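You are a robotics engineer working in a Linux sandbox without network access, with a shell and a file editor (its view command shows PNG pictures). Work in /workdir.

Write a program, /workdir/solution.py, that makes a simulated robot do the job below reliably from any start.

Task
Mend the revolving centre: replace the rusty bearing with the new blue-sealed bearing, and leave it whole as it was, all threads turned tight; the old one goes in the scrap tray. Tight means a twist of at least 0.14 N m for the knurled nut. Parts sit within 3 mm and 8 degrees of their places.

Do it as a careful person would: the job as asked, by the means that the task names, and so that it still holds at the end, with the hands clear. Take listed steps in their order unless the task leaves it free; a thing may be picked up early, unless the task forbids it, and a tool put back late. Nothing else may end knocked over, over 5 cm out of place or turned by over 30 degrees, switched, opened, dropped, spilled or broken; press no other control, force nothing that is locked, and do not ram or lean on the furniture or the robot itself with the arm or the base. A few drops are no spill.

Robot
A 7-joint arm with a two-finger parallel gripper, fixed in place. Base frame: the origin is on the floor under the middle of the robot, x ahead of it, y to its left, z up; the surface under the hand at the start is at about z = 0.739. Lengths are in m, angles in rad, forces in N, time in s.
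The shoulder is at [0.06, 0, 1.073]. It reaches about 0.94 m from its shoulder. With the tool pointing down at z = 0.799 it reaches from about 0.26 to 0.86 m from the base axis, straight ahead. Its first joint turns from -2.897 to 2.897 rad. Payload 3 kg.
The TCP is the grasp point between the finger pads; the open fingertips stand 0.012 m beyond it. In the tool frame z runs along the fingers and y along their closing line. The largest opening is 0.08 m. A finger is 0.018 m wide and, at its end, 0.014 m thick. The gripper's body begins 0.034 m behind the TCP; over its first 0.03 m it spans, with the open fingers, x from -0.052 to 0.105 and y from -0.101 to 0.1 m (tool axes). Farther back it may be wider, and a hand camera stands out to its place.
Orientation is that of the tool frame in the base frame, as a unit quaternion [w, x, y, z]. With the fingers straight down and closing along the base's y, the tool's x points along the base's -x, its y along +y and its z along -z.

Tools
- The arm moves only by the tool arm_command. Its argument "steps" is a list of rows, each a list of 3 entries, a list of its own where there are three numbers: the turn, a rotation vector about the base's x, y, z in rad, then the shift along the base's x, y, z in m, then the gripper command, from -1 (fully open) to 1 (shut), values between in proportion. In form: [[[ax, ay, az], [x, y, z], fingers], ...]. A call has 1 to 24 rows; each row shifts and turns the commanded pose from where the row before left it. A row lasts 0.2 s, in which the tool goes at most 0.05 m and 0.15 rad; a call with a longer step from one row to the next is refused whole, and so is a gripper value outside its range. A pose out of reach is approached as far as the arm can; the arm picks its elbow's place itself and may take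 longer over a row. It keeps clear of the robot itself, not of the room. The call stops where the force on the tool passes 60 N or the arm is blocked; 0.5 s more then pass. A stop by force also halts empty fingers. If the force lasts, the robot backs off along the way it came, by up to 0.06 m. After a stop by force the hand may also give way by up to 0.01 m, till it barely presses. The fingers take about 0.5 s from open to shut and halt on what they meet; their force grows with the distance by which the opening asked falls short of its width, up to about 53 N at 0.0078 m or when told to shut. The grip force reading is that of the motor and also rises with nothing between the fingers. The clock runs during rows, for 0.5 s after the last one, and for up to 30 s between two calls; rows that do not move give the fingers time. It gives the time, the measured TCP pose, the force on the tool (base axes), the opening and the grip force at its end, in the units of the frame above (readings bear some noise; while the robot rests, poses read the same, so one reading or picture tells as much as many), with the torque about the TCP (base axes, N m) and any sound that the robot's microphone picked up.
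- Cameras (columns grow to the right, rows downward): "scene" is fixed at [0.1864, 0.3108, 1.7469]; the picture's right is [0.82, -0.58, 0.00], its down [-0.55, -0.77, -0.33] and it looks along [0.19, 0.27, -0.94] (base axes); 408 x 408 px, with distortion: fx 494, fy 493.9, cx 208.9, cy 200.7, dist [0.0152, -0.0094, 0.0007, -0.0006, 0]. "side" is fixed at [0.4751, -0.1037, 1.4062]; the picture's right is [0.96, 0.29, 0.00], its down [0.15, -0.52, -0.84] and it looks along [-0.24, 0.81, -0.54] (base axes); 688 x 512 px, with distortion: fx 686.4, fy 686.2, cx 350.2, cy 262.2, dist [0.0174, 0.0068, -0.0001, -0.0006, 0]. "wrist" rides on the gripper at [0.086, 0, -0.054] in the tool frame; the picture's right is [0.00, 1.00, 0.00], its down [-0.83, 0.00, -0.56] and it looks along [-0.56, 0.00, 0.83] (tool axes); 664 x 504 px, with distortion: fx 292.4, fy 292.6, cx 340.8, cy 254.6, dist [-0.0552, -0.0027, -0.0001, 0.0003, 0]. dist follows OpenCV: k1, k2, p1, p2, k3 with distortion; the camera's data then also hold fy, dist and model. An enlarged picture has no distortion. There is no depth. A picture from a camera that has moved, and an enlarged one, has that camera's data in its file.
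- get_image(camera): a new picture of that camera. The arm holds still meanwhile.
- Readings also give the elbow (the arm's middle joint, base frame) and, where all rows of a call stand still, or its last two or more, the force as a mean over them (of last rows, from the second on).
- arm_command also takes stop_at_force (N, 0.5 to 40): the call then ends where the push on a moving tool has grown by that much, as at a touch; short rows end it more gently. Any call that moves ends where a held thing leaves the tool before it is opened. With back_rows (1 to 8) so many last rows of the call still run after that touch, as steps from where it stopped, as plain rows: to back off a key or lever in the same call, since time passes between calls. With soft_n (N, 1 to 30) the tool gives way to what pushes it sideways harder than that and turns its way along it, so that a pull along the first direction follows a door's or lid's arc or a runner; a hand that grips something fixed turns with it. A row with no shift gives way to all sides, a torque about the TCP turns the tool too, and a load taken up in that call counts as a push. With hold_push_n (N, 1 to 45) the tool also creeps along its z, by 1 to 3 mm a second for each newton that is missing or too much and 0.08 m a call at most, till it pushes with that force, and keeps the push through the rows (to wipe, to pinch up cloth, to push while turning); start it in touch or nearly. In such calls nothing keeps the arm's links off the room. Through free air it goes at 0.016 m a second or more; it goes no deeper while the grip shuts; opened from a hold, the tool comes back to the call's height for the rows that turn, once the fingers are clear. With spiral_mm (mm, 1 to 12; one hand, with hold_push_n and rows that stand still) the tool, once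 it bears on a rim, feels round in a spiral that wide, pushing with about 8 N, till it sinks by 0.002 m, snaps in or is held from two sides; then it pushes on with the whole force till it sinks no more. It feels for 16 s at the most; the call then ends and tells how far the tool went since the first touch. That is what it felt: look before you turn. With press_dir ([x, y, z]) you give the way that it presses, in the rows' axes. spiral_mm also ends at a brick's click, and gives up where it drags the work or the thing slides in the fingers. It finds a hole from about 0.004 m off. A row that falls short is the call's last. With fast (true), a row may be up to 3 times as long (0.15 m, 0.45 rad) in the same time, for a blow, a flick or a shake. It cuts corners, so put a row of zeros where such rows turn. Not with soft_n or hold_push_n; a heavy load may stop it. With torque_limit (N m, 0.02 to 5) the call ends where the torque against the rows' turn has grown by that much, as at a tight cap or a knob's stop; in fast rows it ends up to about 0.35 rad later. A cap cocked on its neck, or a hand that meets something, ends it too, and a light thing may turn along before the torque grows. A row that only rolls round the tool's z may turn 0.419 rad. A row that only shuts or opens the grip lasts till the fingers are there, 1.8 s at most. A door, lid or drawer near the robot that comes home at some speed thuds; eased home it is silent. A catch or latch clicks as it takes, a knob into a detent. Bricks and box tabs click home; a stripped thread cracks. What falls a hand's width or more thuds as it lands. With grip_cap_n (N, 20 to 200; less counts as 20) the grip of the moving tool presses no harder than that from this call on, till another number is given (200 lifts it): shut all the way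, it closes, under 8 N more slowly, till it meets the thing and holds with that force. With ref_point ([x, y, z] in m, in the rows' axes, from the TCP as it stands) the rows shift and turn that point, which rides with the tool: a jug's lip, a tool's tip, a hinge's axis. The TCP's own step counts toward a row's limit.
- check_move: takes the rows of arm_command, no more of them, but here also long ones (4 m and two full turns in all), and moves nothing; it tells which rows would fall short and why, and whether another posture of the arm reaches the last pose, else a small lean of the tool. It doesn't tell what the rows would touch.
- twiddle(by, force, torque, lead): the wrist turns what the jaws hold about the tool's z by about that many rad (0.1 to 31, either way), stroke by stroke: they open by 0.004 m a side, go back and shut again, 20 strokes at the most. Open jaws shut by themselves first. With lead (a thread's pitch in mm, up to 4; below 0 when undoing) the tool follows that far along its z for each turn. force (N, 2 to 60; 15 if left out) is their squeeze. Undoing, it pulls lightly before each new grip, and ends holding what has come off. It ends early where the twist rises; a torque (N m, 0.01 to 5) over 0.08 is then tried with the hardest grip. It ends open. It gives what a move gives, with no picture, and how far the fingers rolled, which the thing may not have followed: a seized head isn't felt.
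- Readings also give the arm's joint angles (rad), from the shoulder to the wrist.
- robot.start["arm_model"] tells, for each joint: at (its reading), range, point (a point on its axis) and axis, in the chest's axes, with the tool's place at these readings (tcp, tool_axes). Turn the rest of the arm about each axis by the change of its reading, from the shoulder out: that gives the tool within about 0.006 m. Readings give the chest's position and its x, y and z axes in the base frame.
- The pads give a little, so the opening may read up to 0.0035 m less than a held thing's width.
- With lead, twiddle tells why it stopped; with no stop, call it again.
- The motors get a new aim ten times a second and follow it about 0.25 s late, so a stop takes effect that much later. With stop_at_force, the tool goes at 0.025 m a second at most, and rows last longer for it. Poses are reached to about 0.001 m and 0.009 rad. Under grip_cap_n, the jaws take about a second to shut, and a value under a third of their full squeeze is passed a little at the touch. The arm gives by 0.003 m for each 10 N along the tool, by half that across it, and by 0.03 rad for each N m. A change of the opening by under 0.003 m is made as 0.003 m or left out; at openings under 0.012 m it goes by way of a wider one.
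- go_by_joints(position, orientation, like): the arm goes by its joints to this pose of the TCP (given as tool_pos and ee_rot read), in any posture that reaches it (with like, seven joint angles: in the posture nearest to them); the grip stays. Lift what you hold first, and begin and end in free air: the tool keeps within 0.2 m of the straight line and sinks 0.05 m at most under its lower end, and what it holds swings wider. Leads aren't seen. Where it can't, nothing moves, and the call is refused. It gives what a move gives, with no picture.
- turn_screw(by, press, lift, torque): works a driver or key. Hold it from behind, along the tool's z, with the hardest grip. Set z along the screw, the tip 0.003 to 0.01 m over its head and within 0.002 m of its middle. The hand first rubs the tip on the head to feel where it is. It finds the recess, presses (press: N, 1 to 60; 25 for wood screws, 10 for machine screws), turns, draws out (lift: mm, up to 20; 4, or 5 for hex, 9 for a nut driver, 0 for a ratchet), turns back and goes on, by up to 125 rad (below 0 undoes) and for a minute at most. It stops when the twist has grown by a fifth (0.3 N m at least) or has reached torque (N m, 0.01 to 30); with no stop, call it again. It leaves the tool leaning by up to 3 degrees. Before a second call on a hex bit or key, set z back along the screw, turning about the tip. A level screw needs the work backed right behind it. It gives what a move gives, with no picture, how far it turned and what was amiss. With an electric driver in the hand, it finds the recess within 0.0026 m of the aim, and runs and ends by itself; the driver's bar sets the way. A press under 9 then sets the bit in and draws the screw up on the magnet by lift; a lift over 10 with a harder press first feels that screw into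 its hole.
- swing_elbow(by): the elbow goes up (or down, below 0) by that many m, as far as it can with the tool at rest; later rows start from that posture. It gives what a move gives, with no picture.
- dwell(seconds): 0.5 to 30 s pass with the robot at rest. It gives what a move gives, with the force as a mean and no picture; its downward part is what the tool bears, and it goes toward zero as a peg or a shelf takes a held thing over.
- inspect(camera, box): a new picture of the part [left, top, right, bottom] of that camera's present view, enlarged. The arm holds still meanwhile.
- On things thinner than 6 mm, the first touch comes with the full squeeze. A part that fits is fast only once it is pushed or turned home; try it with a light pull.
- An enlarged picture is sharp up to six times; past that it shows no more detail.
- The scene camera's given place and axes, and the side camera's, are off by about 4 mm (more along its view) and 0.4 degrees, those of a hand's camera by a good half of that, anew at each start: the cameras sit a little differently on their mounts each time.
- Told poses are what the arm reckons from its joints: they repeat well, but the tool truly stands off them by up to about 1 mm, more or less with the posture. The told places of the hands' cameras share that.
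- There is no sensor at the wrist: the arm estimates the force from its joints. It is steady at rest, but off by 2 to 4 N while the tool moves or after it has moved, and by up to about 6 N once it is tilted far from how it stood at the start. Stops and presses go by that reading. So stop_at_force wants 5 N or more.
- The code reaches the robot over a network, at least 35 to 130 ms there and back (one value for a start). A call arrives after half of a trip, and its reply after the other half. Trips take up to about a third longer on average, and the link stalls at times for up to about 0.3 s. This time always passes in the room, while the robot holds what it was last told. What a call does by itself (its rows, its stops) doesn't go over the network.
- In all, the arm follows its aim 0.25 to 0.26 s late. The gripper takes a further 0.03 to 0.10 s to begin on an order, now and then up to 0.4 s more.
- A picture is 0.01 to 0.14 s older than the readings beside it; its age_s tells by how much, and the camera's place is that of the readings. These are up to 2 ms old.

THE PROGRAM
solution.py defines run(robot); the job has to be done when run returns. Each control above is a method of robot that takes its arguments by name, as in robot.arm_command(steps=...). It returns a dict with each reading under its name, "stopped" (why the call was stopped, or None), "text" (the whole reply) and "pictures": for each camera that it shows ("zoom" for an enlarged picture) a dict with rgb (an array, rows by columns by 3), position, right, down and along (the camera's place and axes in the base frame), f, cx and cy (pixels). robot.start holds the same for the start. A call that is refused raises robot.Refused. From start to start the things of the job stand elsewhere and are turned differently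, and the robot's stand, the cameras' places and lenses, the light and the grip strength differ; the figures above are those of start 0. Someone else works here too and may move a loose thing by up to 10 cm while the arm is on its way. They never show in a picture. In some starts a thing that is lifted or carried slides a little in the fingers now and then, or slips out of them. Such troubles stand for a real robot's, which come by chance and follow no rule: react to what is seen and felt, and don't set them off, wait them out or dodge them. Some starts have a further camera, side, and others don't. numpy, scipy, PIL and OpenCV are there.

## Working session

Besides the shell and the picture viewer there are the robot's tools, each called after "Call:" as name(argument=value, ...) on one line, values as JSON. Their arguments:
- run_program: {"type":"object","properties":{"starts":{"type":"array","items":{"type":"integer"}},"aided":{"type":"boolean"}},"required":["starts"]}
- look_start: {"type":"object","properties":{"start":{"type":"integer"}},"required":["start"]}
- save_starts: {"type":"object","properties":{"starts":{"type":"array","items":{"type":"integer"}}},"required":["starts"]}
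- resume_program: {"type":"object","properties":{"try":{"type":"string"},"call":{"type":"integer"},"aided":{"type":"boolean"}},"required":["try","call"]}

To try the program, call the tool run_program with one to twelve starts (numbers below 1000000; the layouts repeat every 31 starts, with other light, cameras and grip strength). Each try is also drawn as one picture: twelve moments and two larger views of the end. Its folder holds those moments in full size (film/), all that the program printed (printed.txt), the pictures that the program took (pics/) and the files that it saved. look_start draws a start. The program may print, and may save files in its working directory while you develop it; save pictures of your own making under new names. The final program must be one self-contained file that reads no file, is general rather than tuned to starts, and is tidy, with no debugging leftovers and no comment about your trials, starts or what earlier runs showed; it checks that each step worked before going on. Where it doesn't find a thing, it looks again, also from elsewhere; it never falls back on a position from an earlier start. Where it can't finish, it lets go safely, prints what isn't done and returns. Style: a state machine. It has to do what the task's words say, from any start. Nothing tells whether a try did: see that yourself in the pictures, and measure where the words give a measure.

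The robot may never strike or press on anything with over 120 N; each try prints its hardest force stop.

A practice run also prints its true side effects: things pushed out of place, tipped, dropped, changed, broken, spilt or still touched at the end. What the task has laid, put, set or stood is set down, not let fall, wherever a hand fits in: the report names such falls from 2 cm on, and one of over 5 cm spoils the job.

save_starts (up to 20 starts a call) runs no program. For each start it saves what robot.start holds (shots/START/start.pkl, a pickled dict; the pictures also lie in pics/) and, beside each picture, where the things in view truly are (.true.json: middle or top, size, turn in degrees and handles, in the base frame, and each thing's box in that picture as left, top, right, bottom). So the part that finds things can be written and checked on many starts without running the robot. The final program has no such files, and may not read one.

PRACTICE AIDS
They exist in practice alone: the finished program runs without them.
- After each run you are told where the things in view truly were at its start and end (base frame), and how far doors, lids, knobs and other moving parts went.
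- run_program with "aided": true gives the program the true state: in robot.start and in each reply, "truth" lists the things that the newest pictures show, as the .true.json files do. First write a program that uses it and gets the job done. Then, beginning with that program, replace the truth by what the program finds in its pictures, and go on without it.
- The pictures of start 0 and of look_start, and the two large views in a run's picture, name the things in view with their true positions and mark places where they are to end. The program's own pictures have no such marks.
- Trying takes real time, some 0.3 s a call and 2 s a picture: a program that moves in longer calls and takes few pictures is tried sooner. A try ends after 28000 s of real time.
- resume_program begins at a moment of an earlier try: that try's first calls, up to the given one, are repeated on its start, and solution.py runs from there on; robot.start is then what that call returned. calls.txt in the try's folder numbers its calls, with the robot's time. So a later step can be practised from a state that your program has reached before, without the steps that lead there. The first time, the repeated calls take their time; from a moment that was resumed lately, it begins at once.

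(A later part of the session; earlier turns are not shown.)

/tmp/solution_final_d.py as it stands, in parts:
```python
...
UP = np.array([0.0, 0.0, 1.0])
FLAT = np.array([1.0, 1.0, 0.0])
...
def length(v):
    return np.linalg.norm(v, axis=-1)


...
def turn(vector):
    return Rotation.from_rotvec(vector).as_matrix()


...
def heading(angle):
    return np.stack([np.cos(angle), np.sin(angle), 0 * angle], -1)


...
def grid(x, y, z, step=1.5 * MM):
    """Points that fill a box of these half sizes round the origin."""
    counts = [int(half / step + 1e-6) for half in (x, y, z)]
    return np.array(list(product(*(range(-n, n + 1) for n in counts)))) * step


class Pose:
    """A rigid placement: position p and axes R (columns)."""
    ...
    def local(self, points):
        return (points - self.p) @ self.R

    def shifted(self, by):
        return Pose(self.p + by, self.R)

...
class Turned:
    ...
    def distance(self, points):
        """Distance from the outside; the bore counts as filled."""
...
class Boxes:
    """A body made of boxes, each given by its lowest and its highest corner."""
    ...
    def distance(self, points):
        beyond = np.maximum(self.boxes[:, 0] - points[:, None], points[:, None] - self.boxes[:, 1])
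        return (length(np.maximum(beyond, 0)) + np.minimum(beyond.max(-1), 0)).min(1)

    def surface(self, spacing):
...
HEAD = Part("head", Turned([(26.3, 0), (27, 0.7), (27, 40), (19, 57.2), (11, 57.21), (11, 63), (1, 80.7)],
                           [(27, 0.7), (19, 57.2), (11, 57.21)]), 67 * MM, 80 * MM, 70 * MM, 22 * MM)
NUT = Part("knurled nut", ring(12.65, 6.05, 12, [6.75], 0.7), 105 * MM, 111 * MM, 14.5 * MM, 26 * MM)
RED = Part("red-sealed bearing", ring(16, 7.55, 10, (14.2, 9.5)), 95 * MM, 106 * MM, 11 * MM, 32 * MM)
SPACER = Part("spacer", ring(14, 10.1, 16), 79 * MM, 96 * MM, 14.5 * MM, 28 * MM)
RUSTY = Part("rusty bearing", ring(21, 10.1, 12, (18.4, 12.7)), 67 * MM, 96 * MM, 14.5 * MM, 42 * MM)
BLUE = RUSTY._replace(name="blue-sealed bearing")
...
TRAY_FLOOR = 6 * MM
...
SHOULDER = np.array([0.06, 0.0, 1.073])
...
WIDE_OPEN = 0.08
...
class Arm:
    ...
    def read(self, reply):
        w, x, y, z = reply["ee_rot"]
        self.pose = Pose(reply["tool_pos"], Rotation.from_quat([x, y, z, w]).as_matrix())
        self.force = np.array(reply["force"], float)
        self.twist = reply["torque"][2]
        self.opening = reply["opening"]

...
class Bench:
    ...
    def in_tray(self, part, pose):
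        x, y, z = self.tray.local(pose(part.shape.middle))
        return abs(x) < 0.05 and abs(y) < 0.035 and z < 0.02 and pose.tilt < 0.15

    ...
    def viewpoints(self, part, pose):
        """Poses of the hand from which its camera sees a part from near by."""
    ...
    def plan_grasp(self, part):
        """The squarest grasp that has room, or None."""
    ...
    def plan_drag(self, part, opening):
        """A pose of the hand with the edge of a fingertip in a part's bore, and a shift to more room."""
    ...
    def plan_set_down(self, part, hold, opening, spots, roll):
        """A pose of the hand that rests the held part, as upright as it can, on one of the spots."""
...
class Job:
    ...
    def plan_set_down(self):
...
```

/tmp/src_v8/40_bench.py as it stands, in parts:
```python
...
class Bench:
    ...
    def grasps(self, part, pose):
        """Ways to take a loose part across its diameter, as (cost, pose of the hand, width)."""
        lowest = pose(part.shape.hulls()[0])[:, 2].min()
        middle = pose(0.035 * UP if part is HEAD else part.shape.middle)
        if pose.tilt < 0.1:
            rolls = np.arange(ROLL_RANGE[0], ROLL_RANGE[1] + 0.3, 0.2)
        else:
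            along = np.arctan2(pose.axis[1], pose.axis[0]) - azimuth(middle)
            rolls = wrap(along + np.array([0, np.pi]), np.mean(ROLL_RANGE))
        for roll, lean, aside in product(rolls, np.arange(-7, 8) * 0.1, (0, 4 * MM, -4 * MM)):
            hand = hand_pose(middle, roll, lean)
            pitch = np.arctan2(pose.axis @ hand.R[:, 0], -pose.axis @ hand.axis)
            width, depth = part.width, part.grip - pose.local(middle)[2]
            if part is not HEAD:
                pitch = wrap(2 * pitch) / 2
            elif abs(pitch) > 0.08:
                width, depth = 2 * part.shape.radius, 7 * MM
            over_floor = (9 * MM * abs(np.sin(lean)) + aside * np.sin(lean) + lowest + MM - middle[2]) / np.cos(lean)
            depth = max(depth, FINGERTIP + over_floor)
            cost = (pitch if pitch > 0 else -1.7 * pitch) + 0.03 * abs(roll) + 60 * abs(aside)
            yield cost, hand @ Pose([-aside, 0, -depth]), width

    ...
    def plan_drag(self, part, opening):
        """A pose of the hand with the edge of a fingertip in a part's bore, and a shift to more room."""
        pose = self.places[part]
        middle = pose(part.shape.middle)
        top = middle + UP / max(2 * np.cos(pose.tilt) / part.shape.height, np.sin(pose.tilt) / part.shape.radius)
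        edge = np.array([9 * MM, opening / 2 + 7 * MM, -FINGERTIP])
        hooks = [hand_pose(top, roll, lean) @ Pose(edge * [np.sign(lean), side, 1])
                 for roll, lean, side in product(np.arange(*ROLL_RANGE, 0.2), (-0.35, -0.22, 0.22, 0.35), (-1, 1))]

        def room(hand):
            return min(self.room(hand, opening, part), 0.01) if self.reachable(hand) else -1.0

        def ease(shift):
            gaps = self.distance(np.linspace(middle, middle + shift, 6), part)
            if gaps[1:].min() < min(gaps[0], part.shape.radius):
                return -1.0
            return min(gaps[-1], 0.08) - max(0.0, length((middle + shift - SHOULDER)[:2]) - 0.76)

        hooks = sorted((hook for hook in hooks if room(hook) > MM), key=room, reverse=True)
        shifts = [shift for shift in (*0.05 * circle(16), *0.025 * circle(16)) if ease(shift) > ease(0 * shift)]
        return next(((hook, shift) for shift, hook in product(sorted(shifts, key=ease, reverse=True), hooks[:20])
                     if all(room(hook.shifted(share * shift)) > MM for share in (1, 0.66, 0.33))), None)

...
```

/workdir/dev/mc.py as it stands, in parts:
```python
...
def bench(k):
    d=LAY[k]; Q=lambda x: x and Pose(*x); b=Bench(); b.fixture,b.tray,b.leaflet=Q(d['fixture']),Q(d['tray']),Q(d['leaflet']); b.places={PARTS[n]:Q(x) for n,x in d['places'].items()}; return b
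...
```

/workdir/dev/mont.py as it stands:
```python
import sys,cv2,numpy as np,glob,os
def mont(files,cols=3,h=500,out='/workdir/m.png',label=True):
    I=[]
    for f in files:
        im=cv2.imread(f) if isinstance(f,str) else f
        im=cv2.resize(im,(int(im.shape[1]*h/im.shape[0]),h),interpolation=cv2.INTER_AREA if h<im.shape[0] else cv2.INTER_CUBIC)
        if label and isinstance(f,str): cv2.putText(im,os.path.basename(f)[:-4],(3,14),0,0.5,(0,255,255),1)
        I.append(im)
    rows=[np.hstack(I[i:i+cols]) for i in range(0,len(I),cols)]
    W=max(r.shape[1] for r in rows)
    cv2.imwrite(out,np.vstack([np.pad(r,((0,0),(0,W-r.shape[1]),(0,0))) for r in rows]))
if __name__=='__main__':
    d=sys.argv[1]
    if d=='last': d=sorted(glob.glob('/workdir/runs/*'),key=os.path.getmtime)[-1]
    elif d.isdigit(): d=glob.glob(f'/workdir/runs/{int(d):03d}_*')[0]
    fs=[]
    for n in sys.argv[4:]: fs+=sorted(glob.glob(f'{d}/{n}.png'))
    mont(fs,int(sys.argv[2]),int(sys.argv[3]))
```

```bash
cd /workdir && cat > dev/mc2.py <<'E'
__n=__name__; __name__='x'
exec(open('/workdir/dev/mc.py').read())
__name__=__n
def one(a):
    k,i=a; b=bench(k); r=np.random.default_rng(k*1000+i); what=['tray',HEAD,'tray',HEAD,NUT,RED,SPACER][i%7]; t=time.time()
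    if what=='tray':
        t0=b.tray; b.tray=None
        pts=Boxes([(-75,-60,3),(75,60,35)]).surface(.01)
        for _ in range(200):
            tr=t0.shifted(r.uniform(.04,.1)*heading(np.array(r.uniform(0,7))))
            if b.distance(tr(pts)).min()>0.004 and b.leaflet.local(tr.p)[1]<0: break
        b.tray=tr; p=tr.p
        spots=b.tray(np.array(sorted(grid(0.024,0.012,0,0.012),key=length))+TRAY_FLOOR*UP)
        h=b.plan_set_down(RUSTY,Pose(RUSTY.grip*UP,turn([0,np.pi,0])),0.053,spots,0.0)
        res='ok' if h else 'NONE'
        if h and not next(b.viewpoints(RUSTY,Pose(h.p*FLAT+(b.table+.006)*UP)),None): res='NOVIEW'
        return k,'tray',res,length((p-SHOULDER)[:2]),b.leaflet.local(p)[1],time.time()-t
    p0=b.places[what].p*FLAT+b.table*UP
    while True:
        p=p0+r.uniform(.04,.1)*heading(np.array(r.uniform(0,7)))
        if b.distance(p+np.array([[0,0,.006],[0,0,.03]]),what).min()>what.shape.radius+.004 and not b.in_tray(BLUE,Pose(p)): break
    b.places[what]=Pose(p)
    res='ok' if b.plan_grasp(what) else 'drag' if b.plan_drag(what,WIDE_OPEN) or b.plan_drag(what,.024) else 'NONE'
    return k,what.name,res,length((p-SHOULDER)[:2]),b.leaflet.local(p)[1],time.time()-t
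with Pool(2) as P: R=P.map(one,[(k,i) for k in range(31) for i in range(int(sys.argv[1]))],1)
from collections import Counter
print(sorted(Counter(r[1:3] for r in R).items()))
for r in sorted(R,key=lambda r:r[3]):
    if r[2]!='ok' or r[5]>8: print(r[:3],'reach %.3f leaf %.3f cpu %.1f'%r[3:6])
E
time python3 dev/mc2.py 56
```

```text
[(('head', 'ok'), 496), (('knurled nut', 'ok'), 248), (('red-sealed bearing', 'ok'), 248), (('spacer', 'ok'), 248), (('tray', 'ok'), 496)]
real	1m26.084s
user	2m47.606s
sys	0m0.370s
```

```bash
cd /workdir && cat > /tmp/mc3.py <<'E'
__n=__name__; __name__='x'
exec(open('/workdir/dev/mc.py').read())
__name__=__n
src=open('/workdir/src/40_bench.py').read(); arm=open('/workdir/src/30_arm.py').read()
from collections import Counter
for name,subs in [('now',[]),('drag leans',[('(-0.35, -0.22, 0.22, 0.35)','(-0.7,-0.52,-0.35, -0.22, 0.22, 0.35,0.52,0.7)')]),
                  ('grasp leans',[('np.arange(-7, 8) * 0.1','np.arange(-18, 19) * 0.05')]),
                  ('all+0.716',[('(-0.35, -0.22, 0.22, 0.35)','(-0.7,-0.52,-0.35, -0.22, 0.22, 0.35,0.52,0.7)'),('np.arange(-7, 8) * 0.1','np.arange(-18, 19) * 0.05'),('< 0.71 ','< 0.716 ')])]:
    s=arm+src
    for a,b in subs: assert a in s; s=s.replace(a,b)
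    exec(s)
    with Pool(2) as P: R=P.map(one,[(17,i) for i in range(40)],1)
    print(name,Counter(r[1] for r in R),np.array(sorted(r[2] for r in R if r[1]=='NONE'))*100)
E
time python3 /tmp/mc3.py
```

```text
Traceback (most recent call last):
  File "/tmp/mc3.py", line 12, in <module>
    with Pool(2) as P: R=P.map(one,[(17,i) for i in range(40)],1)
                         ~~~~~^^^^^^^^^^^^^^^^^^^^^^^^^^^^^^^^^^^
_pickle.PicklingError: Can't pickle <function one at 0x7fb5441fa2a0>: import of module 'x' failed

real	0m1.067s
user	0m0.739s
sys	0m0.131s
```

```bash
cd /workdir && sed -i "s/^from collections import Counter/from collections import Counter\none.__module__='__main__'/" /tmp/mc3.py && time python3 /tmp/mc3.py
```

```text
now Counter({'NONE': 25, 'grasp': 10, 'drag': 5}) [85.83 86.68 87.44 87.77 87.88 88.04 88.43 88.64 89.18 89.25 89.37 89.4  89.43 89.77 89.98 90.39 90.39 90.69 91.15 91.7  92.53 92.57 93.09 93.37 93.37]
drag leans Counter({'NONE': 22, 'grasp': 10, 'drag': 8}) [85.83 86.68 87.44 87.77 87.88 88.04 88.43 89.25 89.4  89.43 89.77 89.98 90.39 90.39 90.69 91.15 91.7  92.53 92.57 93.09 93.37 93.37]
grasp leans Counter({'NONE': 25, 'grasp': 11, 'drag': 4}) [85.83 86.68 87.44 87.77 87.88 88.04 88.43 88.64 89.18 89.25 89.37 89.4  89.43 89.77 89.98 90.39 90.39 90.69 91.15 91.7  92.53 92.57 93.09 93.37 93.37]
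all+0.716 Counter({'NONE': 21, 'grasp': 15, 'drag': 4}) [85.83 86.68 87.44 87.77 87.88 88.04 89.25 89.4  89.43 89.77 89.98 90.39 90.39 90.69 91.15 91.7  92.53 92.57 93.09 93.37 93.37]
real	1m51.205s
user	3m33.690s
sys	0m0.239s
```

Call:
run_program(starts=[1103,1104,1105,1106,1107,1108,1109,1110,1111,1112,1113,1114])

```text
start 1103: the program ran to its end; ended at 565 s after 400 calls; force stops 0; side effects: none; picture: runs/051_start1103/film.png
truly, at the start (base frame, m): blue-sealed bearing middle [0.675, 0.304, 0.738], turned 143.0 degrees; centre head middle [0.615, 0.485, 0.839], turned -77.0 degrees; scrap top [0.53, 0.273, 0.738], turned -21.0 degrees
truly, at the end (base frame, m): thrust washer middle [0.615, 0.485, 0.796], turned -83.0 degrees; blue-sealed bearing middle [0.615, 0.485, 0.805], turned 157.0 degrees; centre head middle [0.615, 0.485, 0.839], turned -78.0 degrees; rusty bearing middle [0.53, 0.276, 0.744], turned -89.0 degrees; scrap top [0.53, 0.273, 0.738], turned -21.0 degrees; scrap tray middle [0.53, 0.273, 0.749], turned -21.0 degrees; centre leaflet middle [0.82, 0.455, 0.865], turned -86.0 degrees
The revolving centre is mended.

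start 1104: the program ran to its end; ended at 613 s after 402 calls; force stops 0; side effects: none; picture: runs/051_start1104/film.png
truly, at the start (base frame, m): blue-sealed bearing middle [0.245, 0.684, 0.745], turned 8.0 degrees; centre head middle [0.18, 0.756, 0.846], turned -34.0 degrees; scrap top [0.376, 0.638, 0.745], turned 102.0 degrees
truly, at the end (base frame, m): blue-sealed bearing middle [0.18, 0.756, 0.812], turned -30.0 degrees; centre head middle [0.18, 0.756, 0.846], turned -34.0 degrees; rusty bearing middle [0.377, 0.639, 0.751], turned -51.0 degrees; scrap top [0.376, 0.637, 0.745], turned 102.0 degrees; scrap tray middle [0.376, 0.637, 0.756], turned 102.0 degrees
The spacer slipped out of the fingers.
The revolving centre is mended.

start 1105: the program ran to its end; ended at 599 s after 401 calls; force stops 0; side effects: none; picture: runs/051_start1105/film.png
truly, at the start (base frame, m): blue-sealed bearing middle [0.346, 0.624, 0.752], turned 69.0 degrees; centre head middle [0.321, 0.753, 0.853], turned -41.0 degrees; scrap top [0.574, 0.586, 0.752], turned -41.0 degrees
truly, at the end (base frame, m): blue-sealed bearing middle [0.321, 0.753, 0.819], turned 79.0 degrees; centre head middle [0.321, 0.753, 0.853], turned -41.0 degrees; rusty bearing middle [0.578, 0.589, 0.758], turned -63.0 degrees; scrap top [0.574, 0.586, 0.752], turned -41.0 degrees; scrap tray middle [0.574, 0.586, 0.763], turned -41.0 degrees
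The red-sealed bearing slipped out of the fingers.
The revolving centre is mended.

start 1106: the program ran to its end; ended at 602 s after 396 calls; force stops 0; side effects: none; picture: runs/051_start1106/film.png
truly, at the start (base frame, m): blue-sealed bearing middle [0.419, 0.67, 0.742], turned -98.0 degrees; centre head middle [0.302, 0.757, 0.843], turned -44.0 degrees; scrap top [0.545, 0.577, 0.742], turned -44.0 degrees; scrap tray middle [0.545, 0.577, 0.753], turned -44.0 degrees
truly, at the end (base frame, m): blue-sealed bearing middle [0.302, 0.757, 0.809], turned -88.0 degrees; centre head middle [0.302, 0.757, 0.843], turned -43.0 degrees; rusty bearing middle [0.548, 0.581, 0.748], turned -66.0 degrees; scrap top [0.545, 0.577, 0.742], turned -44.0 degrees; scrap tray middle [0.545, 0.577, 0.753], turned -44.0 degrees
The revolving centre is mended.

start 1107: the program ran to its end; ended at 603 s after 402 calls; force stops 0; side effects: none; picture: runs/051_start1107/film.png
truly, at the start (base frame, m): blue-sealed bearing middle [0.556, 0.32, 0.75], turned -159.0 degrees; centre head middle [0.587, 0.49, 0.851], turned -78.0 degrees; scrap top [0.664, 0.322, 0.75], turned -81.0 degrees
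truly, at the end (base frame, m): thrust washer middle [0.587, 0.49, 0.808], turned -78.0 degrees; blue-sealed bearing middle [0.588, 0.49, 0.817], turned -148.0 degrees; centre head middle [0.587, 0.49, 0.851], turned -78.0 degrees; rusty bearing middle [0.667, 0.322, 0.756], turned -93.0 degrees; scrap top [0.664, 0.322, 0.75], turned -81.0 degrees; scrap tray middle [0.664, 0.322, 0.761], turned -81.0 degrees; centre leaflet middle [0.842, 0.43, 0.877], turned -84.0 degrees
The revolving centre is mended.

start 1108: the program ran to its end; ended at 573 s after 397 calls; force stops 0; side effects: none; picture: runs/051_start1108/film.png
truly, at the start (base frame, m): blue-sealed bearing middle [0.207, 0.521, 0.753], turned 163.0 degrees; centre head middle [0.233, 0.732, 0.855], turned -32.0 degrees; scrap top [0.39, 0.698, 0.753], turned 41.0 degrees
truly, at the end (base frame, m): blue-sealed bearing middle [0.233, 0.732, 0.82], turned 161.0 degrees; centre head middle [0.233, 0.732, 0.855], turned -27.0 degrees; rusty bearing middle [0.393, 0.697, 0.759], turned -33.0 degrees; scrap top [0.39, 0.698, 0.753], turned 41.0 degrees; scrap tray middle [0.39, 0.698, 0.765], turned 41.0 degrees
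The red-sealed bearing slipped out of the fingers.
The revolving centre is mended.

start 1109: the program ran to its end; ended at 650 s after 409 calls; force stops 0; side effects: none; picture: runs/051_start1109/film.png
truly, at the start (base frame, m): blue-sealed bearing middle [0.43, 0.44, 0.739], turned 108.0 degrees; centre head middle [0.432, 0.606, 0.84], turned -55.0 degrees; scrap top [0.639, 0.385, 0.739], turned -55.0 degrees
truly, at the end (base frame, m): blue-sealed bearing middle [0.432, 0.606, 0.806], turned 117.0 degrees; centre head middle [0.433, 0.606, 0.84], turned -54.0 degrees; rusty bearing middle [0.637, 0.387, 0.745], turned -79.0 degrees; scrap top [0.639, 0.385, 0.739], turned -55.0 degrees; scrap tray middle [0.639, 0.385, 0.75], turned -55.0 degrees
The revolving centre is mended.

start 1110: the program ran to its end; ended at 610 s after 431 calls; force stops 0; side effects: none; picture: runs/051_start1110/film.png
truly, at the start (base frame, m): blue-sealed bearing middle [0.384, 0.597, 0.738], turned -61.0 degrees; centre head middle [0.294, 0.662, 0.84], turned -38.0 degrees; scrap top [0.556, 0.51, 0.738], turned -38.0 degrees
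truly, at the end (base frame, m): blue-sealed bearing middle [0.294, 0.662, 0.805], turned -86.0 degrees; centre head middle [0.294, 0.662, 0.84], turned -36.0 degrees; rusty bearing middle [0.557, 0.511, 0.744], turned -62.0 degrees; scrap top [0.556, 0.51, 0.738], turned -38.0 degrees; scrap tray middle [0.556, 0.51, 0.75], turned -38.0 degrees
The revolving centre is mended.

start 1111: the program ran to its end; ended at 599 s after 415 calls; force stops 0; side effects: none; picture: runs/051_start1111/film.png
truly, at the start (base frame, m): blue-sealed bearing middle [0.348, 0.759, 0.741], turned 49.0 degrees; centre head middle [0.155, 0.794, 0.842], turned -34.0 degrees; scrap top [0.425, 0.657, 0.741], turned -34.0 degrees
truly, at the end (base frame, m): blue-sealed bearing middle [0.155, 0.794, 0.808], turned 63.0 degrees; centre head middle [0.155, 0.794, 0.842], turned -38.0 degrees; rusty bearing middle [0.427, 0.662, 0.747], turned -55.0 degrees; scrap top [0.425, 0.657, 0.741], turned -34.0 degrees; scrap tray middle [0.425, 0.657, 0.752], turned -34.0 degrees
The revolving centre is mended.

start 1112: the program ran to its end; ended at 584 s after 404 calls; force stops 0; side effects: none; picture: runs/051_start1112/film.png
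truly, at the start (base frame, m): blue-sealed bearing middle [0.597, 0.336, 0.75], turned -170.0 degrees; centre head middle [0.58, 0.547, 0.852], turned -42.0 degrees; scrap top [0.705, 0.309, 0.75], turned 50.0 degrees
truly, at the end (base frame, m): blue-sealed bearing middle [0.58, 0.547, 0.817], turned -112.0 degrees; centre head middle [0.58, 0.547, 0.852], turned -40.0 degrees; rusty bearing middle [0.707, 0.311, 0.756], turned -85.0 degrees; scrap top [0.705, 0.309, 0.75], turned 50.0 degrees; scrap tray middle [0.705, 0.309, 0.762], turned 50.0 degrees
The revolving centre is mended.

start 1113: the program ran to its end; ended at 605 s after 404 calls; force stops 0; side effects: none; picture: runs/051_start1113/film.png
truly, at the start (base frame, m): blue-sealed bearing middle [0.534, 0.397, 0.739], turned 17.0 degrees; centre head middle [0.578, 0.491, 0.84], turned -77.0 degrees; scrap top [0.684, 0.208, 0.739], turned -77.0 degrees
truly, at the end (base frame, m): blue-sealed bearing middle [0.578, 0.491, 0.806], turned 22.0 degrees; centre head middle [0.578, 0.491, 0.84], turned -79.0 degrees; rusty bearing middle [0.69, 0.21, 0.745], turned -102.0 degrees; scrap top [0.684, 0.208, 0.739], turned -77.0 degrees; scrap tray middle [0.684, 0.208, 0.75], turned -77.0 degrees; centre leaflet middle [0.813, 0.51, 0.866], turned -85.0 degrees
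The revolving centre is mended.

start 1114: the program ran to its end; ended at 588 s after 383 calls; force stops 0; side effects: none; picture: runs/051_start1114/film.png
truly, at the start (base frame, m): blue-sealed bearing middle [0.558, 0.378, 0.744], turned 123.0 degrees; centre head middle [0.686, 0.419, 0.846], turned -79.0 degrees; scrap top [0.78, 0.131, 0.744], turned -79.0 degrees
truly, at the end (base frame, m): blue-sealed bearing middle [0.686, 0.419, 0.811], turned 118.0 degrees; centre head middle [0.686, 0.419, 0.846], turned -79.0 degrees; rusty bearing middle [0.785, 0.133, 0.75], turned -103.0 degrees; scrap top [0.78, 0.131, 0.744], turned -79.0 degrees; scrap tray middle [0.78, 0.131, 0.756], turned -79.0 degrees
The revolving centre is mended.
```

Call:
run_program(starts=[1115,1116,1117,1118,1119,1120,1121,1122,1123,1124,1125,1126])

```text
start 1115: the program ran to its end; ended at 626 s after 434 calls; force stops 0; side effects: none; picture: runs/052_start1115/film.png
truly, at the start (base frame, m): blue-sealed bearing middle [0.41, 0.586, 0.741], turned 0.0 degrees; centre head middle [0.387, 0.699, 0.842], turned -42.0 degrees; scrap top [0.52, 0.649, 0.741], turned -40.0 degrees
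truly, at the end (base frame, m): blue-sealed bearing middle [0.387, 0.7, 0.808], turned 6.0 degrees; centre head middle [0.387, 0.699, 0.842], turned -38.0 degrees; rusty bearing middle [0.516, 0.642, 0.747], turned -52.0 degrees; scrap top [0.52, 0.649, 0.741], turned -40.0 degrees; scrap tray middle [0.52, 0.649, 0.752], turned -40.0 degrees
The revolving centre is mended.

start 1116: the program ran to its end; ended at 574 s after 388 calls; force stops 0; side effects: none; picture: runs/052_start1116/film.png
truly, at the start (base frame, m): blue-sealed bearing middle [0.473, 0.544, 0.745], turned 137.0 degrees; centre head middle [0.395, 0.627, 0.846], turned -53.0 degrees; scrap top [0.328, 0.523, 0.745], turned -44.0 degrees
truly, at the end (base frame, m): thrust washer middle [0.395, 0.627, 0.803], turned -52.0 degrees; blue-sealed bearing middle [0.395, 0.628, 0.812], turned 109.0 degrees; centre head middle [0.395, 0.628, 0.846], turned -52.0 degrees; rusty bearing middle [0.329, 0.523, 0.751], turned -52.0 degrees; scrap top [0.328, 0.523, 0.745], turned -44.0 degrees; scrap tray middle [0.328, 0.523, 0.756], turned -44.0 degrees
The revolving centre is mended.

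start 1117: the program ran to its end; ended at 675 s after 476 calls; force stops 0; side effects: none; picture: runs/052_start1117/film.png
truly, at the start (base frame, m): blue-sealed bearing middle [0.606, 0.3, 0.75], turned 157.0 degrees; centre head middle [0.507, 0.579, 0.851], turned -56.0 degrees; scrap top [0.588, 0.463, 0.75], turned 20.0 degrees
truly, at the end (base frame, m): thrust washer middle [0.508, 0.579, 0.808], turned -57.0 degrees; blue-sealed bearing middle [0.507, 0.579, 0.817], turned 153.0 degrees; centre head middle [0.507, 0.579, 0.851], turned -49.0 degrees; rusty bearing middle [0.588, 0.462, 0.756], turned -39.0 degrees; scrap top [0.588, 0.463, 0.75], turned 20.0 degrees; scrap tray middle [0.588, 0.463, 0.761], turned 20.0 degrees; centre leaflet middle [0.739, 0.627, 0.876], turned -52.0 degrees
The head slipped out of the fingers.
The head slipped out of the fingers.
The spacer slipped out of the fingers.
The revolving centre is mended.

start 1118: the program ran to its end; ended at 735 s after 502 calls; force stops 0; side effects: none; picture: runs/052_start1118/film.png
truly, at the start (base frame, m): blue-sealed bearing middle [0.499, 0.702, 0.745], turned -61.0 degrees; centre head middle [0.486, 0.581, 0.847], turned -56.0 degrees; scrap top [0.688, 0.356, 0.745], turned -56.0 degrees
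truly, at the end (base frame, m): blue-sealed bearing middle [0.486, 0.581, 0.812], turned -65.0 degrees; centre head middle [0.486, 0.581, 0.847], turned -50.0 degrees; rusty bearing middle [0.691, 0.359, 0.751], turned -80.0 degrees; scrap top [0.688, 0.356, 0.745], turned -56.0 degrees; scrap tray middle [0.688, 0.356, 0.757], turned -56.0 degrees
The revolving centre is mended.

start 1119: the program ran to its end; ended at 575 s after 404 calls; force stops 0; side effects: none; picture: runs/052_start1119/film.png
truly, at the start (base frame, m): blue-sealed bearing middle [0.393, -0.476, 0.74], turned -43.0 degrees; centre head middle [0.625, -0.358, 0.842], turned -140.0 degrees; scrap top [0.458, -0.332, 0.74], turned -103.0 degrees
truly, at the end (base frame, m): thrust washer middle [0.625, -0.358, 0.799], turned -139.0 degrees; blue-sealed bearing middle [0.625, -0.359, 0.807], turned -21.0 degrees; centre head middle [0.625, -0.359, 0.842], turned -137.0 degrees; rusty bearing middle [0.458, -0.331, 0.746], turned -148.0 degrees; scrap top [0.458, -0.332, 0.74], turned -103.0 degrees; scrap tray middle [0.458, -0.332, 0.752], turned -103.0 degrees
The revolving centre is mended.

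start 1120: the program ran to its end; ended at 585 s after 410 calls; force stops 0; side effects: none; picture: runs/052_start1120/film.png
truly, at the start (base frame, m): blue-sealed bearing middle [0.475, 0.527, 0.756], turned -157.0 degrees; centre head middle [0.422, 0.692, 0.857], turned -54.0 degrees; scrap top [0.631, 0.474, 0.756], turned -54.0 degrees
truly, at the end (base frame, m): blue-sealed bearing middle [0.422, 0.692, 0.823], turned -146.0 degrees; centre head middle [0.422, 0.692, 0.857], turned -55.0 degrees; rusty bearing middle [0.635, 0.477, 0.762], turned -76.0 degrees; scrap top [0.631, 0.474, 0.756], turned -54.0 degrees; scrap tray middle [0.631, 0.474, 0.767], turned -54.0 degrees
The red-sealed bearing slipped out of the fingers.
The revolving centre is mended.

start 1121: the program ran to its end; ended at 617 s after 412 calls; force stops 0; side effects: none; picture: runs/052_start1121/film.png
truly, at the start (base frame, m): blue-sealed bearing middle [0.36, 0.683, 0.743], turned -170.0 degrees; centre head middle [0.234, 0.767, 0.845], turned -40.0 degrees; scrap top [0.489, 0.605, 0.743], turned -40.0 degrees
truly, at the end (base frame, m): blue-sealed bearing middle [0.234, 0.767, 0.81], turned 161.0 degrees; centre head middle [0.234, 0.767, 0.845], turned -41.0 degrees; rusty bearing middle [0.492, 0.607, 0.749], turned -62.0 degrees; scrap top [0.489, 0.605, 0.743], turned -40.0 degrees; scrap tray middle [0.489, 0.605, 0.755], turned -40.0 degrees
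The head slipped out of the fingers.
The blue-sealed bearing slipped out of the fingers.
The revolving centre is mended.

start 1122: the program ran to its end; ended at 614 s after 426 calls; force stops 0; side effects: none; picture: runs/052_start1122/film.png
truly, at the start (base frame, m): blue-sealed bearing middle [0.507, 0.678, 0.745], turned 47.0 degrees; centre head middle [0.367, 0.688, 0.846], turned -49.0 degrees; scrap top [0.309, 0.554, 0.745], turned -118.0 degrees
truly, at the end (base frame, m): thrust washer middle [0.367, 0.689, 0.803], turned -48.0 degrees; blue-sealed bearing middle [0.367, 0.689, 0.812], turned 56.0 degrees; centre head middle [0.367, 0.689, 0.846], turned -49.0 degrees; rusty bearing middle [0.309, 0.555, 0.751], turned -89.0 degrees; scrap top [0.309, 0.554, 0.745], turned -118.0 degrees; scrap tray middle [0.309, 0.554, 0.756], turned -118.0 degrees
The revolving centre is mended.

start 1123: the program ran to its end; ended at 551 s after 398 calls; force stops 0; side effects: none; picture: runs/052_start1123/film.png
truly, at the start (base frame, m): blue-sealed bearing middle [0.647, 0.337, 0.752], turned 20.0 degrees; centre head middle [0.598, 0.447, 0.853], turned -76.0 degrees; scrap top [0.482, 0.325, 0.752], turned -16.0 degrees; scrap tray middle [0.482, 0.325, 0.763], turned -16.0 degrees
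truly, at the end (base frame, m): thrust washer middle [0.598, 0.447, 0.81], turned -78.0 degrees; blue-sealed bearing middle [0.598, 0.447, 0.819], turned -5.0 degrees; centre head middle [0.598, 0.447, 0.853], turned -76.0 degrees; rusty bearing middle [0.482, 0.326, 0.758], turned -79.0 degrees; scrap top [0.482, 0.325, 0.752], turned -16.0 degrees; scrap tray middle [0.482, 0.325, 0.763], turned -16.0 degrees
The revolving centre is mended.

start 1124: the program ran to its end; ended at 607 s after 414 calls; force stops 0; side effects: none; picture: runs/052_start1124/film.png
truly, at the start (base frame, m): blue-sealed bearing middle [0.424, 0.691, 0.739], turned -31.0 degrees; centre head middle [0.335, 0.677, 0.841], turned -32.0 degrees; scrap top [0.609, 0.55, 0.739], turned -32.0 degrees
truly, at the end (base frame, m): blue-sealed bearing middle [0.335, 0.677, 0.807], turned -13.0 degrees; centre head middle [0.335, 0.677, 0.841], turned -33.0 degrees; rusty bearing middle [0.608, 0.555, 0.745], turned -55.0 degrees; scrap top [0.609, 0.55, 0.739], turned -32.0 degrees; scrap tray middle [0.609, 0.55, 0.751], turned -32.0 degrees
The revolving centre is mended.

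start 1125: the program ran to its end; ended at 569 s after 390 calls; force stops 0; side effects: none; picture: runs/052_start1125/film.png
truly, at the start (base frame, m): blue-sealed bearing middle [0.483, 0.502, 0.751], turned -134.0 degrees; centre head middle [0.452, 0.606, 0.852], turned -54.0 degrees; scrap top [0.553, 0.366, 0.751], turned 155.0 degrees; scrap tray middle [0.553, 0.366, 0.762], turned 155.0 degrees
truly, at the end (base frame, m): blue-sealed bearing middle [0.452, 0.606, 0.818], turned -146.0 degrees; centre head middle [0.452, 0.606, 0.852], turned -55.0 degrees; rusty bearing middle [0.552, 0.366, 0.757], turned -75.0 degrees; scrap top [0.553, 0.366, 0.751], turned 155.0 degrees; scrap tray middle [0.553, 0.366, 0.762], turned 155.0 degrees; centre leaflet middle [0.671, 0.649, 0.878], turned -57.0 degrees
The head slipped out of the fingers.
The revolving centre is mended.

start 1126: the program ran to its end; ended at 567 s after 407 calls; force stops 0; side effects: none; picture: runs/052_start1126/film.png
truly, at the start (base frame, m): blue-sealed bearing middle [0.418, 0.422, 0.737], turned -34.0 degrees; centre head middle [0.454, 0.663, 0.839], turned -60.0 degrees; scrap top [0.562, 0.508, 0.737], turned 102.0 degrees
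truly, at the end (base frame, m): thrust washer middle [0.454, 0.663, 0.796], turned -61.0 degrees; blue-sealed bearing middle [0.454, 0.662, 0.804], turned -19.0 degrees; centre head middle [0.454, 0.662, 0.839], turned -63.0 degrees; rusty bearing middle [0.565, 0.51, 0.743], turned -74.0 degrees; scrap top [0.562, 0.508, 0.737], turned 102.0 degrees; scrap tray middle [0.562, 0.508, 0.749], turned 102.0 degrees
The head slipped out of the fingers.
The revolving centre is mended.
```

```bash
cd /workdir && for r in 052_start1118 047_start1087 052_start1115 051_start1110; do ls runs/$r/pics/*zoom.png | sed 's/.*\///; s/_zoom.png//' | tr '\n' ' '; echo; grep -c twiddle runs/$r/calls.txt; done; for r in runs/05[0-2]*; do grep -c twiddle $r/calls.txt; done | sort | uniq -c; python3 dev/mont.py runs/052_start1118 10 170 'pics/*_zoom'
```

```text
003 007 008 009 011 014 022 034 041 044 053 108 115 117 124 133 140 142 146 156 162 164 170 190 191 198 199 202 211 215 223 230 232 254 257 263 265 283 286 295 297 311 314 320 322 334 398 412 440 464 488 512 524 526 530 533 546 549 550 
6
003 007 008 009 010 011 014 015 017 027 039 046 049 057 112 119 122 129 141 148 150 155 167 173 176 182 204 205 212 213 216 227 231 238 244 246 268 271 275 277 294 298 303 305 323 326 331 334 342 407 421 435 437 442 444 460 464 465 
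2
003 007 008 009 010 013 015 025 037 044 047 053 096 103 105 110 122 128 131 139 151 158 160 164 185 186 192 193 197 201 203 227 231 234 235 236 237 238 239 240 244 251 253 270 273 279 282 299 302 310 312 321 386 411 435 453 455 459 461 477 479 480 
3
003 006 007 008 011 014 021 033 040 043 050 105 112 114 120 129 136 138 144 153 159 162 167 183 184 191 192 195 203 205 226 229 234 236 250 253 262 264 281 284 289 292 299 364 379 403 428 446 448 452 454 472 475 476 
4
      1 0
     30 2
      2 3
      2 4
      1 6
```

View /workdir/m.png

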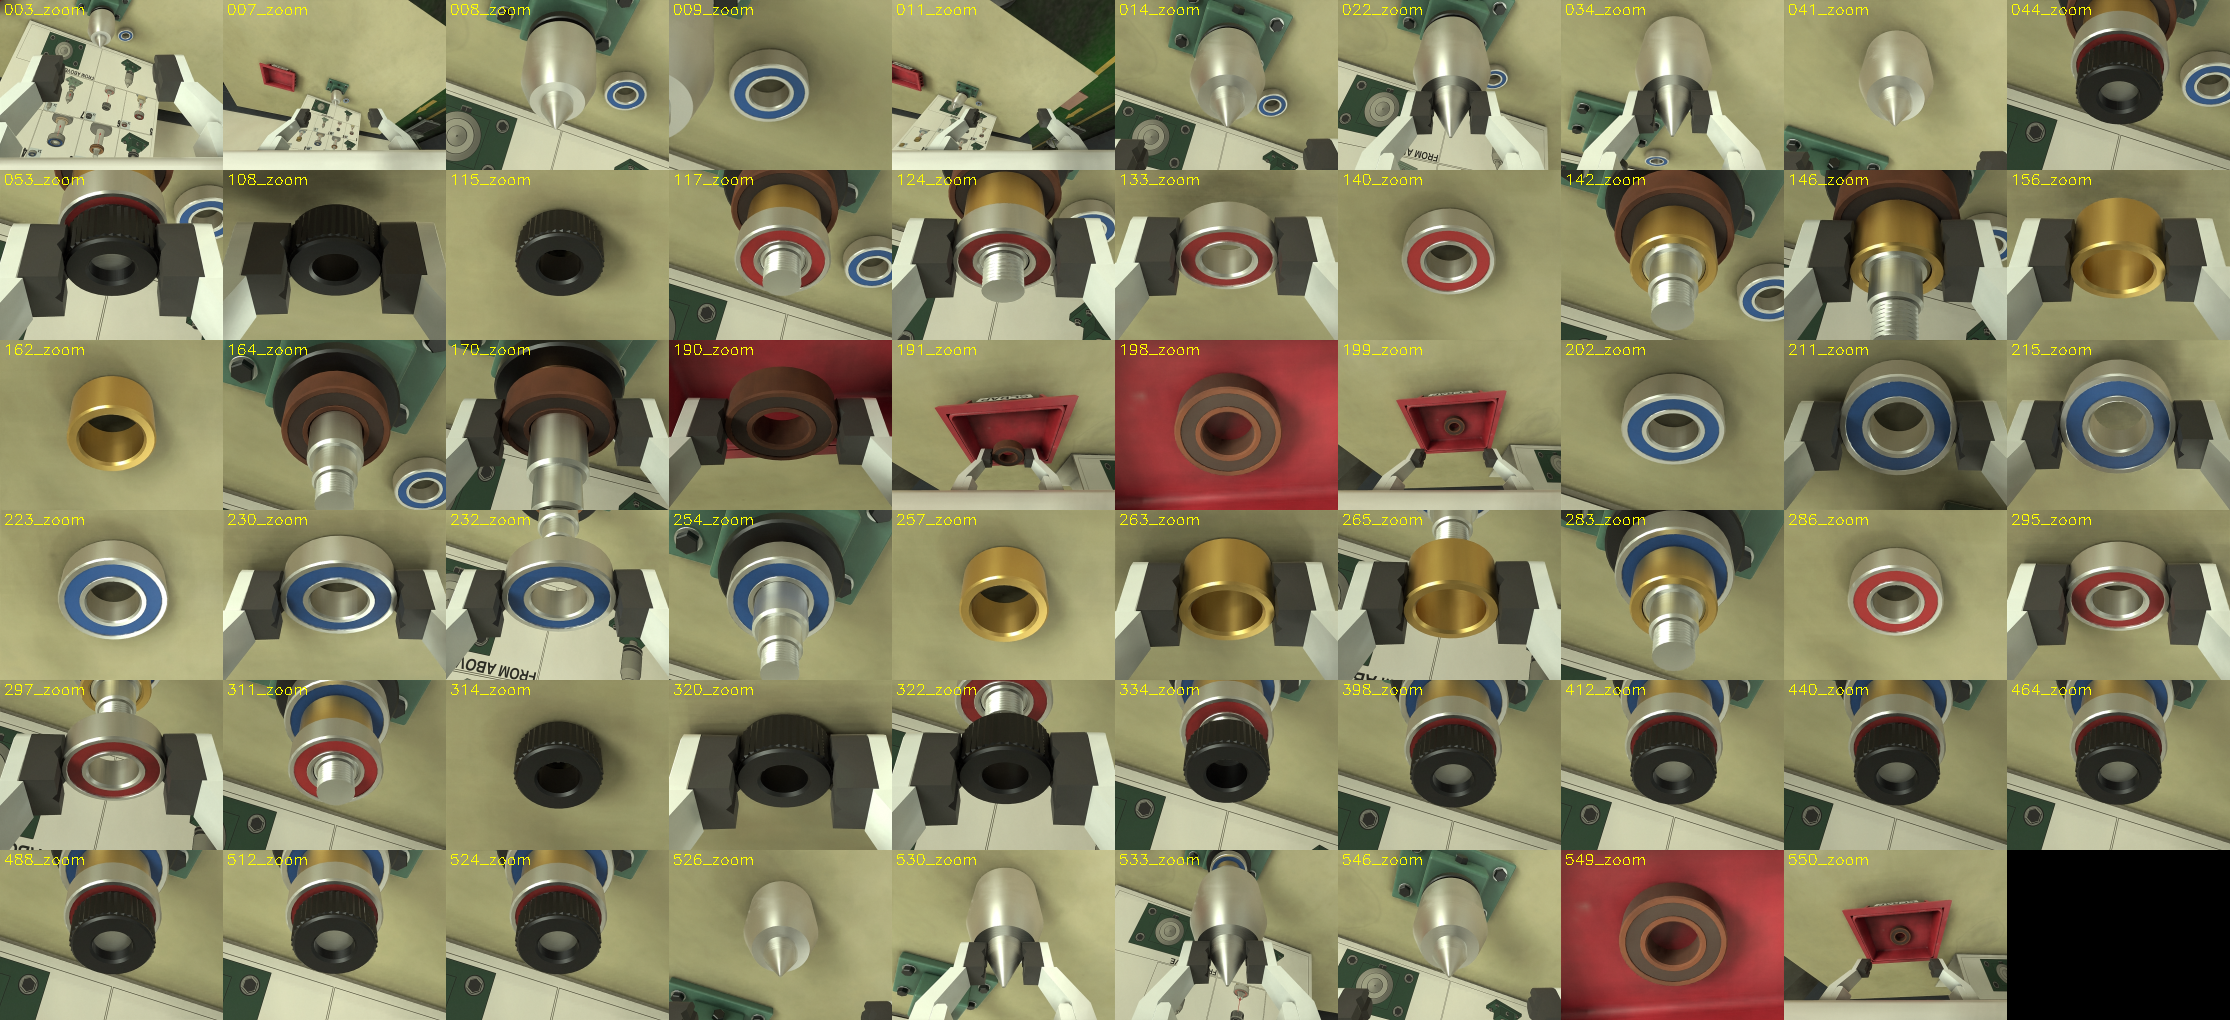

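```bash
cd /workdir && for r in runs/04[0-26-9]* runs/05[0-2]*; do echo $(grep -c twiddle $r/calls.txt) $(basename $r); done | sort -n | awk '{c[$1]++; if($1>3) l=l" "$2"("$1")"} END{for(k in c) print k,c[k]; print l}'; cat dev/audit.py; cat dev/home.py
```

```text
0 2
2 102
3 5
4 2
6 1
 051_start1110(4) 052_start1117(4) 052_start1118(6)

_wd = Job.withdraw
def _wd2(s):
    if not _G.get('again'):
        _G['again'] = 1
        print('The head yaw', _G['T']['centre head']['yaw'], 'tilt', _G['T']['centre head']['tilt'], 'nut yaw before head', _G['T']['knurled nut']['yaw'], 'tightens', s.past.count(State.TIGHTEN))
        s.steps = [(HEAD, Goal.PARKED)]
        return State.LOCATE
    s.steps = [(NUT, Goal.FITTED)]
    arm = s.arm
    def yaw():
        s.eyes.look(arm.pose.p, 0.02); return _G['T']['knurled nut']['yaw']
    s.measure(NUT); a = yaw()
    arm.set_jaws(NUT.width + 0.008)
    arm.move(hand_pose(s.bench.fixture.p + (NUT.seat + NUT.grip) * UP, 0.0)); arm.settle()
    arm.shut(NUT.width)
    for _ in range(10): arm.roll_to(roll_of(arm.aim) - 0.04)
    arm.set_jaws(NUT.width + 0.012); s.let_go()
    print('The nut yaw after head', a, 'after 23 more degrees of the hand', yaw())
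    print('The stack', [(k[:4], round((t['centre'][2] - s.bench.table) * 1e3, 1), t['tilt']) for k, t in _G['T'].items() if k in ('blue-sealed bearing', 'bearing spacer', 'red-sealed bearing', 'knurled nut')])
    s.steps = []
    return _wd(s)
Job.withdraw = _wd2

STEPS[:] = [(HEAD, Goal.PARKED)]
def _wd2(s):
    s.steps = [(NUT, Goal.FITTED)]
    arm = s.arm
    def off():
        s.eyes.look(arm.pose.p, 0.02); T = _G['T']
        return round((T['knurled nut']['yaw'] - T['red-sealed bearing']['yaw'] + 30) % 360 - 30)
    s.measure(NUT)
    tw = arm.twiddle; L = []
    def tw2(**k):
        tw(**k); L.append(off())
    arm.twiddle = tw2
    for k in range(6):
        if off() < 40:
            arm.set_jaws(NUT.width + 0.008)
            arm.move(hand_pose(s.bench.fixture.p + (NUT.seat + NUT.grip) * UP, 0.0)); arm.settle()
            arm.shut(NUT.width); arm.roll_to(0.8 + 0.3 * k); arm.set_jaws(NUT.width + 0.012); arm.roll_to(0.0); s.let_go()
        L.append('| from %d:' % off())
        for _ in range(4):
            s.tighten(); s.let_go(); L.append(off()); L.append('ok' if s.found_tight else 'again')
            if s.found_tight: break
    print('The nut', *L)
    s.steps = []
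    return State.DONE
Job.withdraw = _wd2
```

```bash
cd /workdir; cmp solution.py /tmp/solution_final_d.py && echo same; python3 -c "
import random
r=random.Random(5); L=[12,13,14,15,16,17,11,2,6,8,26,17, 19,20,21,22,23,25,27,28,29,30,4,5]
s=[31*r.randint(100,32000)+k for k in L]; print(s[:12]); print(s[12:])"
```

```text
same
[635853, 262583, 756600, 367303, 810852, 704461, 960453, 857896, 754670, 665423, 940008, 541525]
[32569, 856736, 476088, 791328, 961364, 256085, 662342, 55797, 918249, 162439, 118083, 380747]
```

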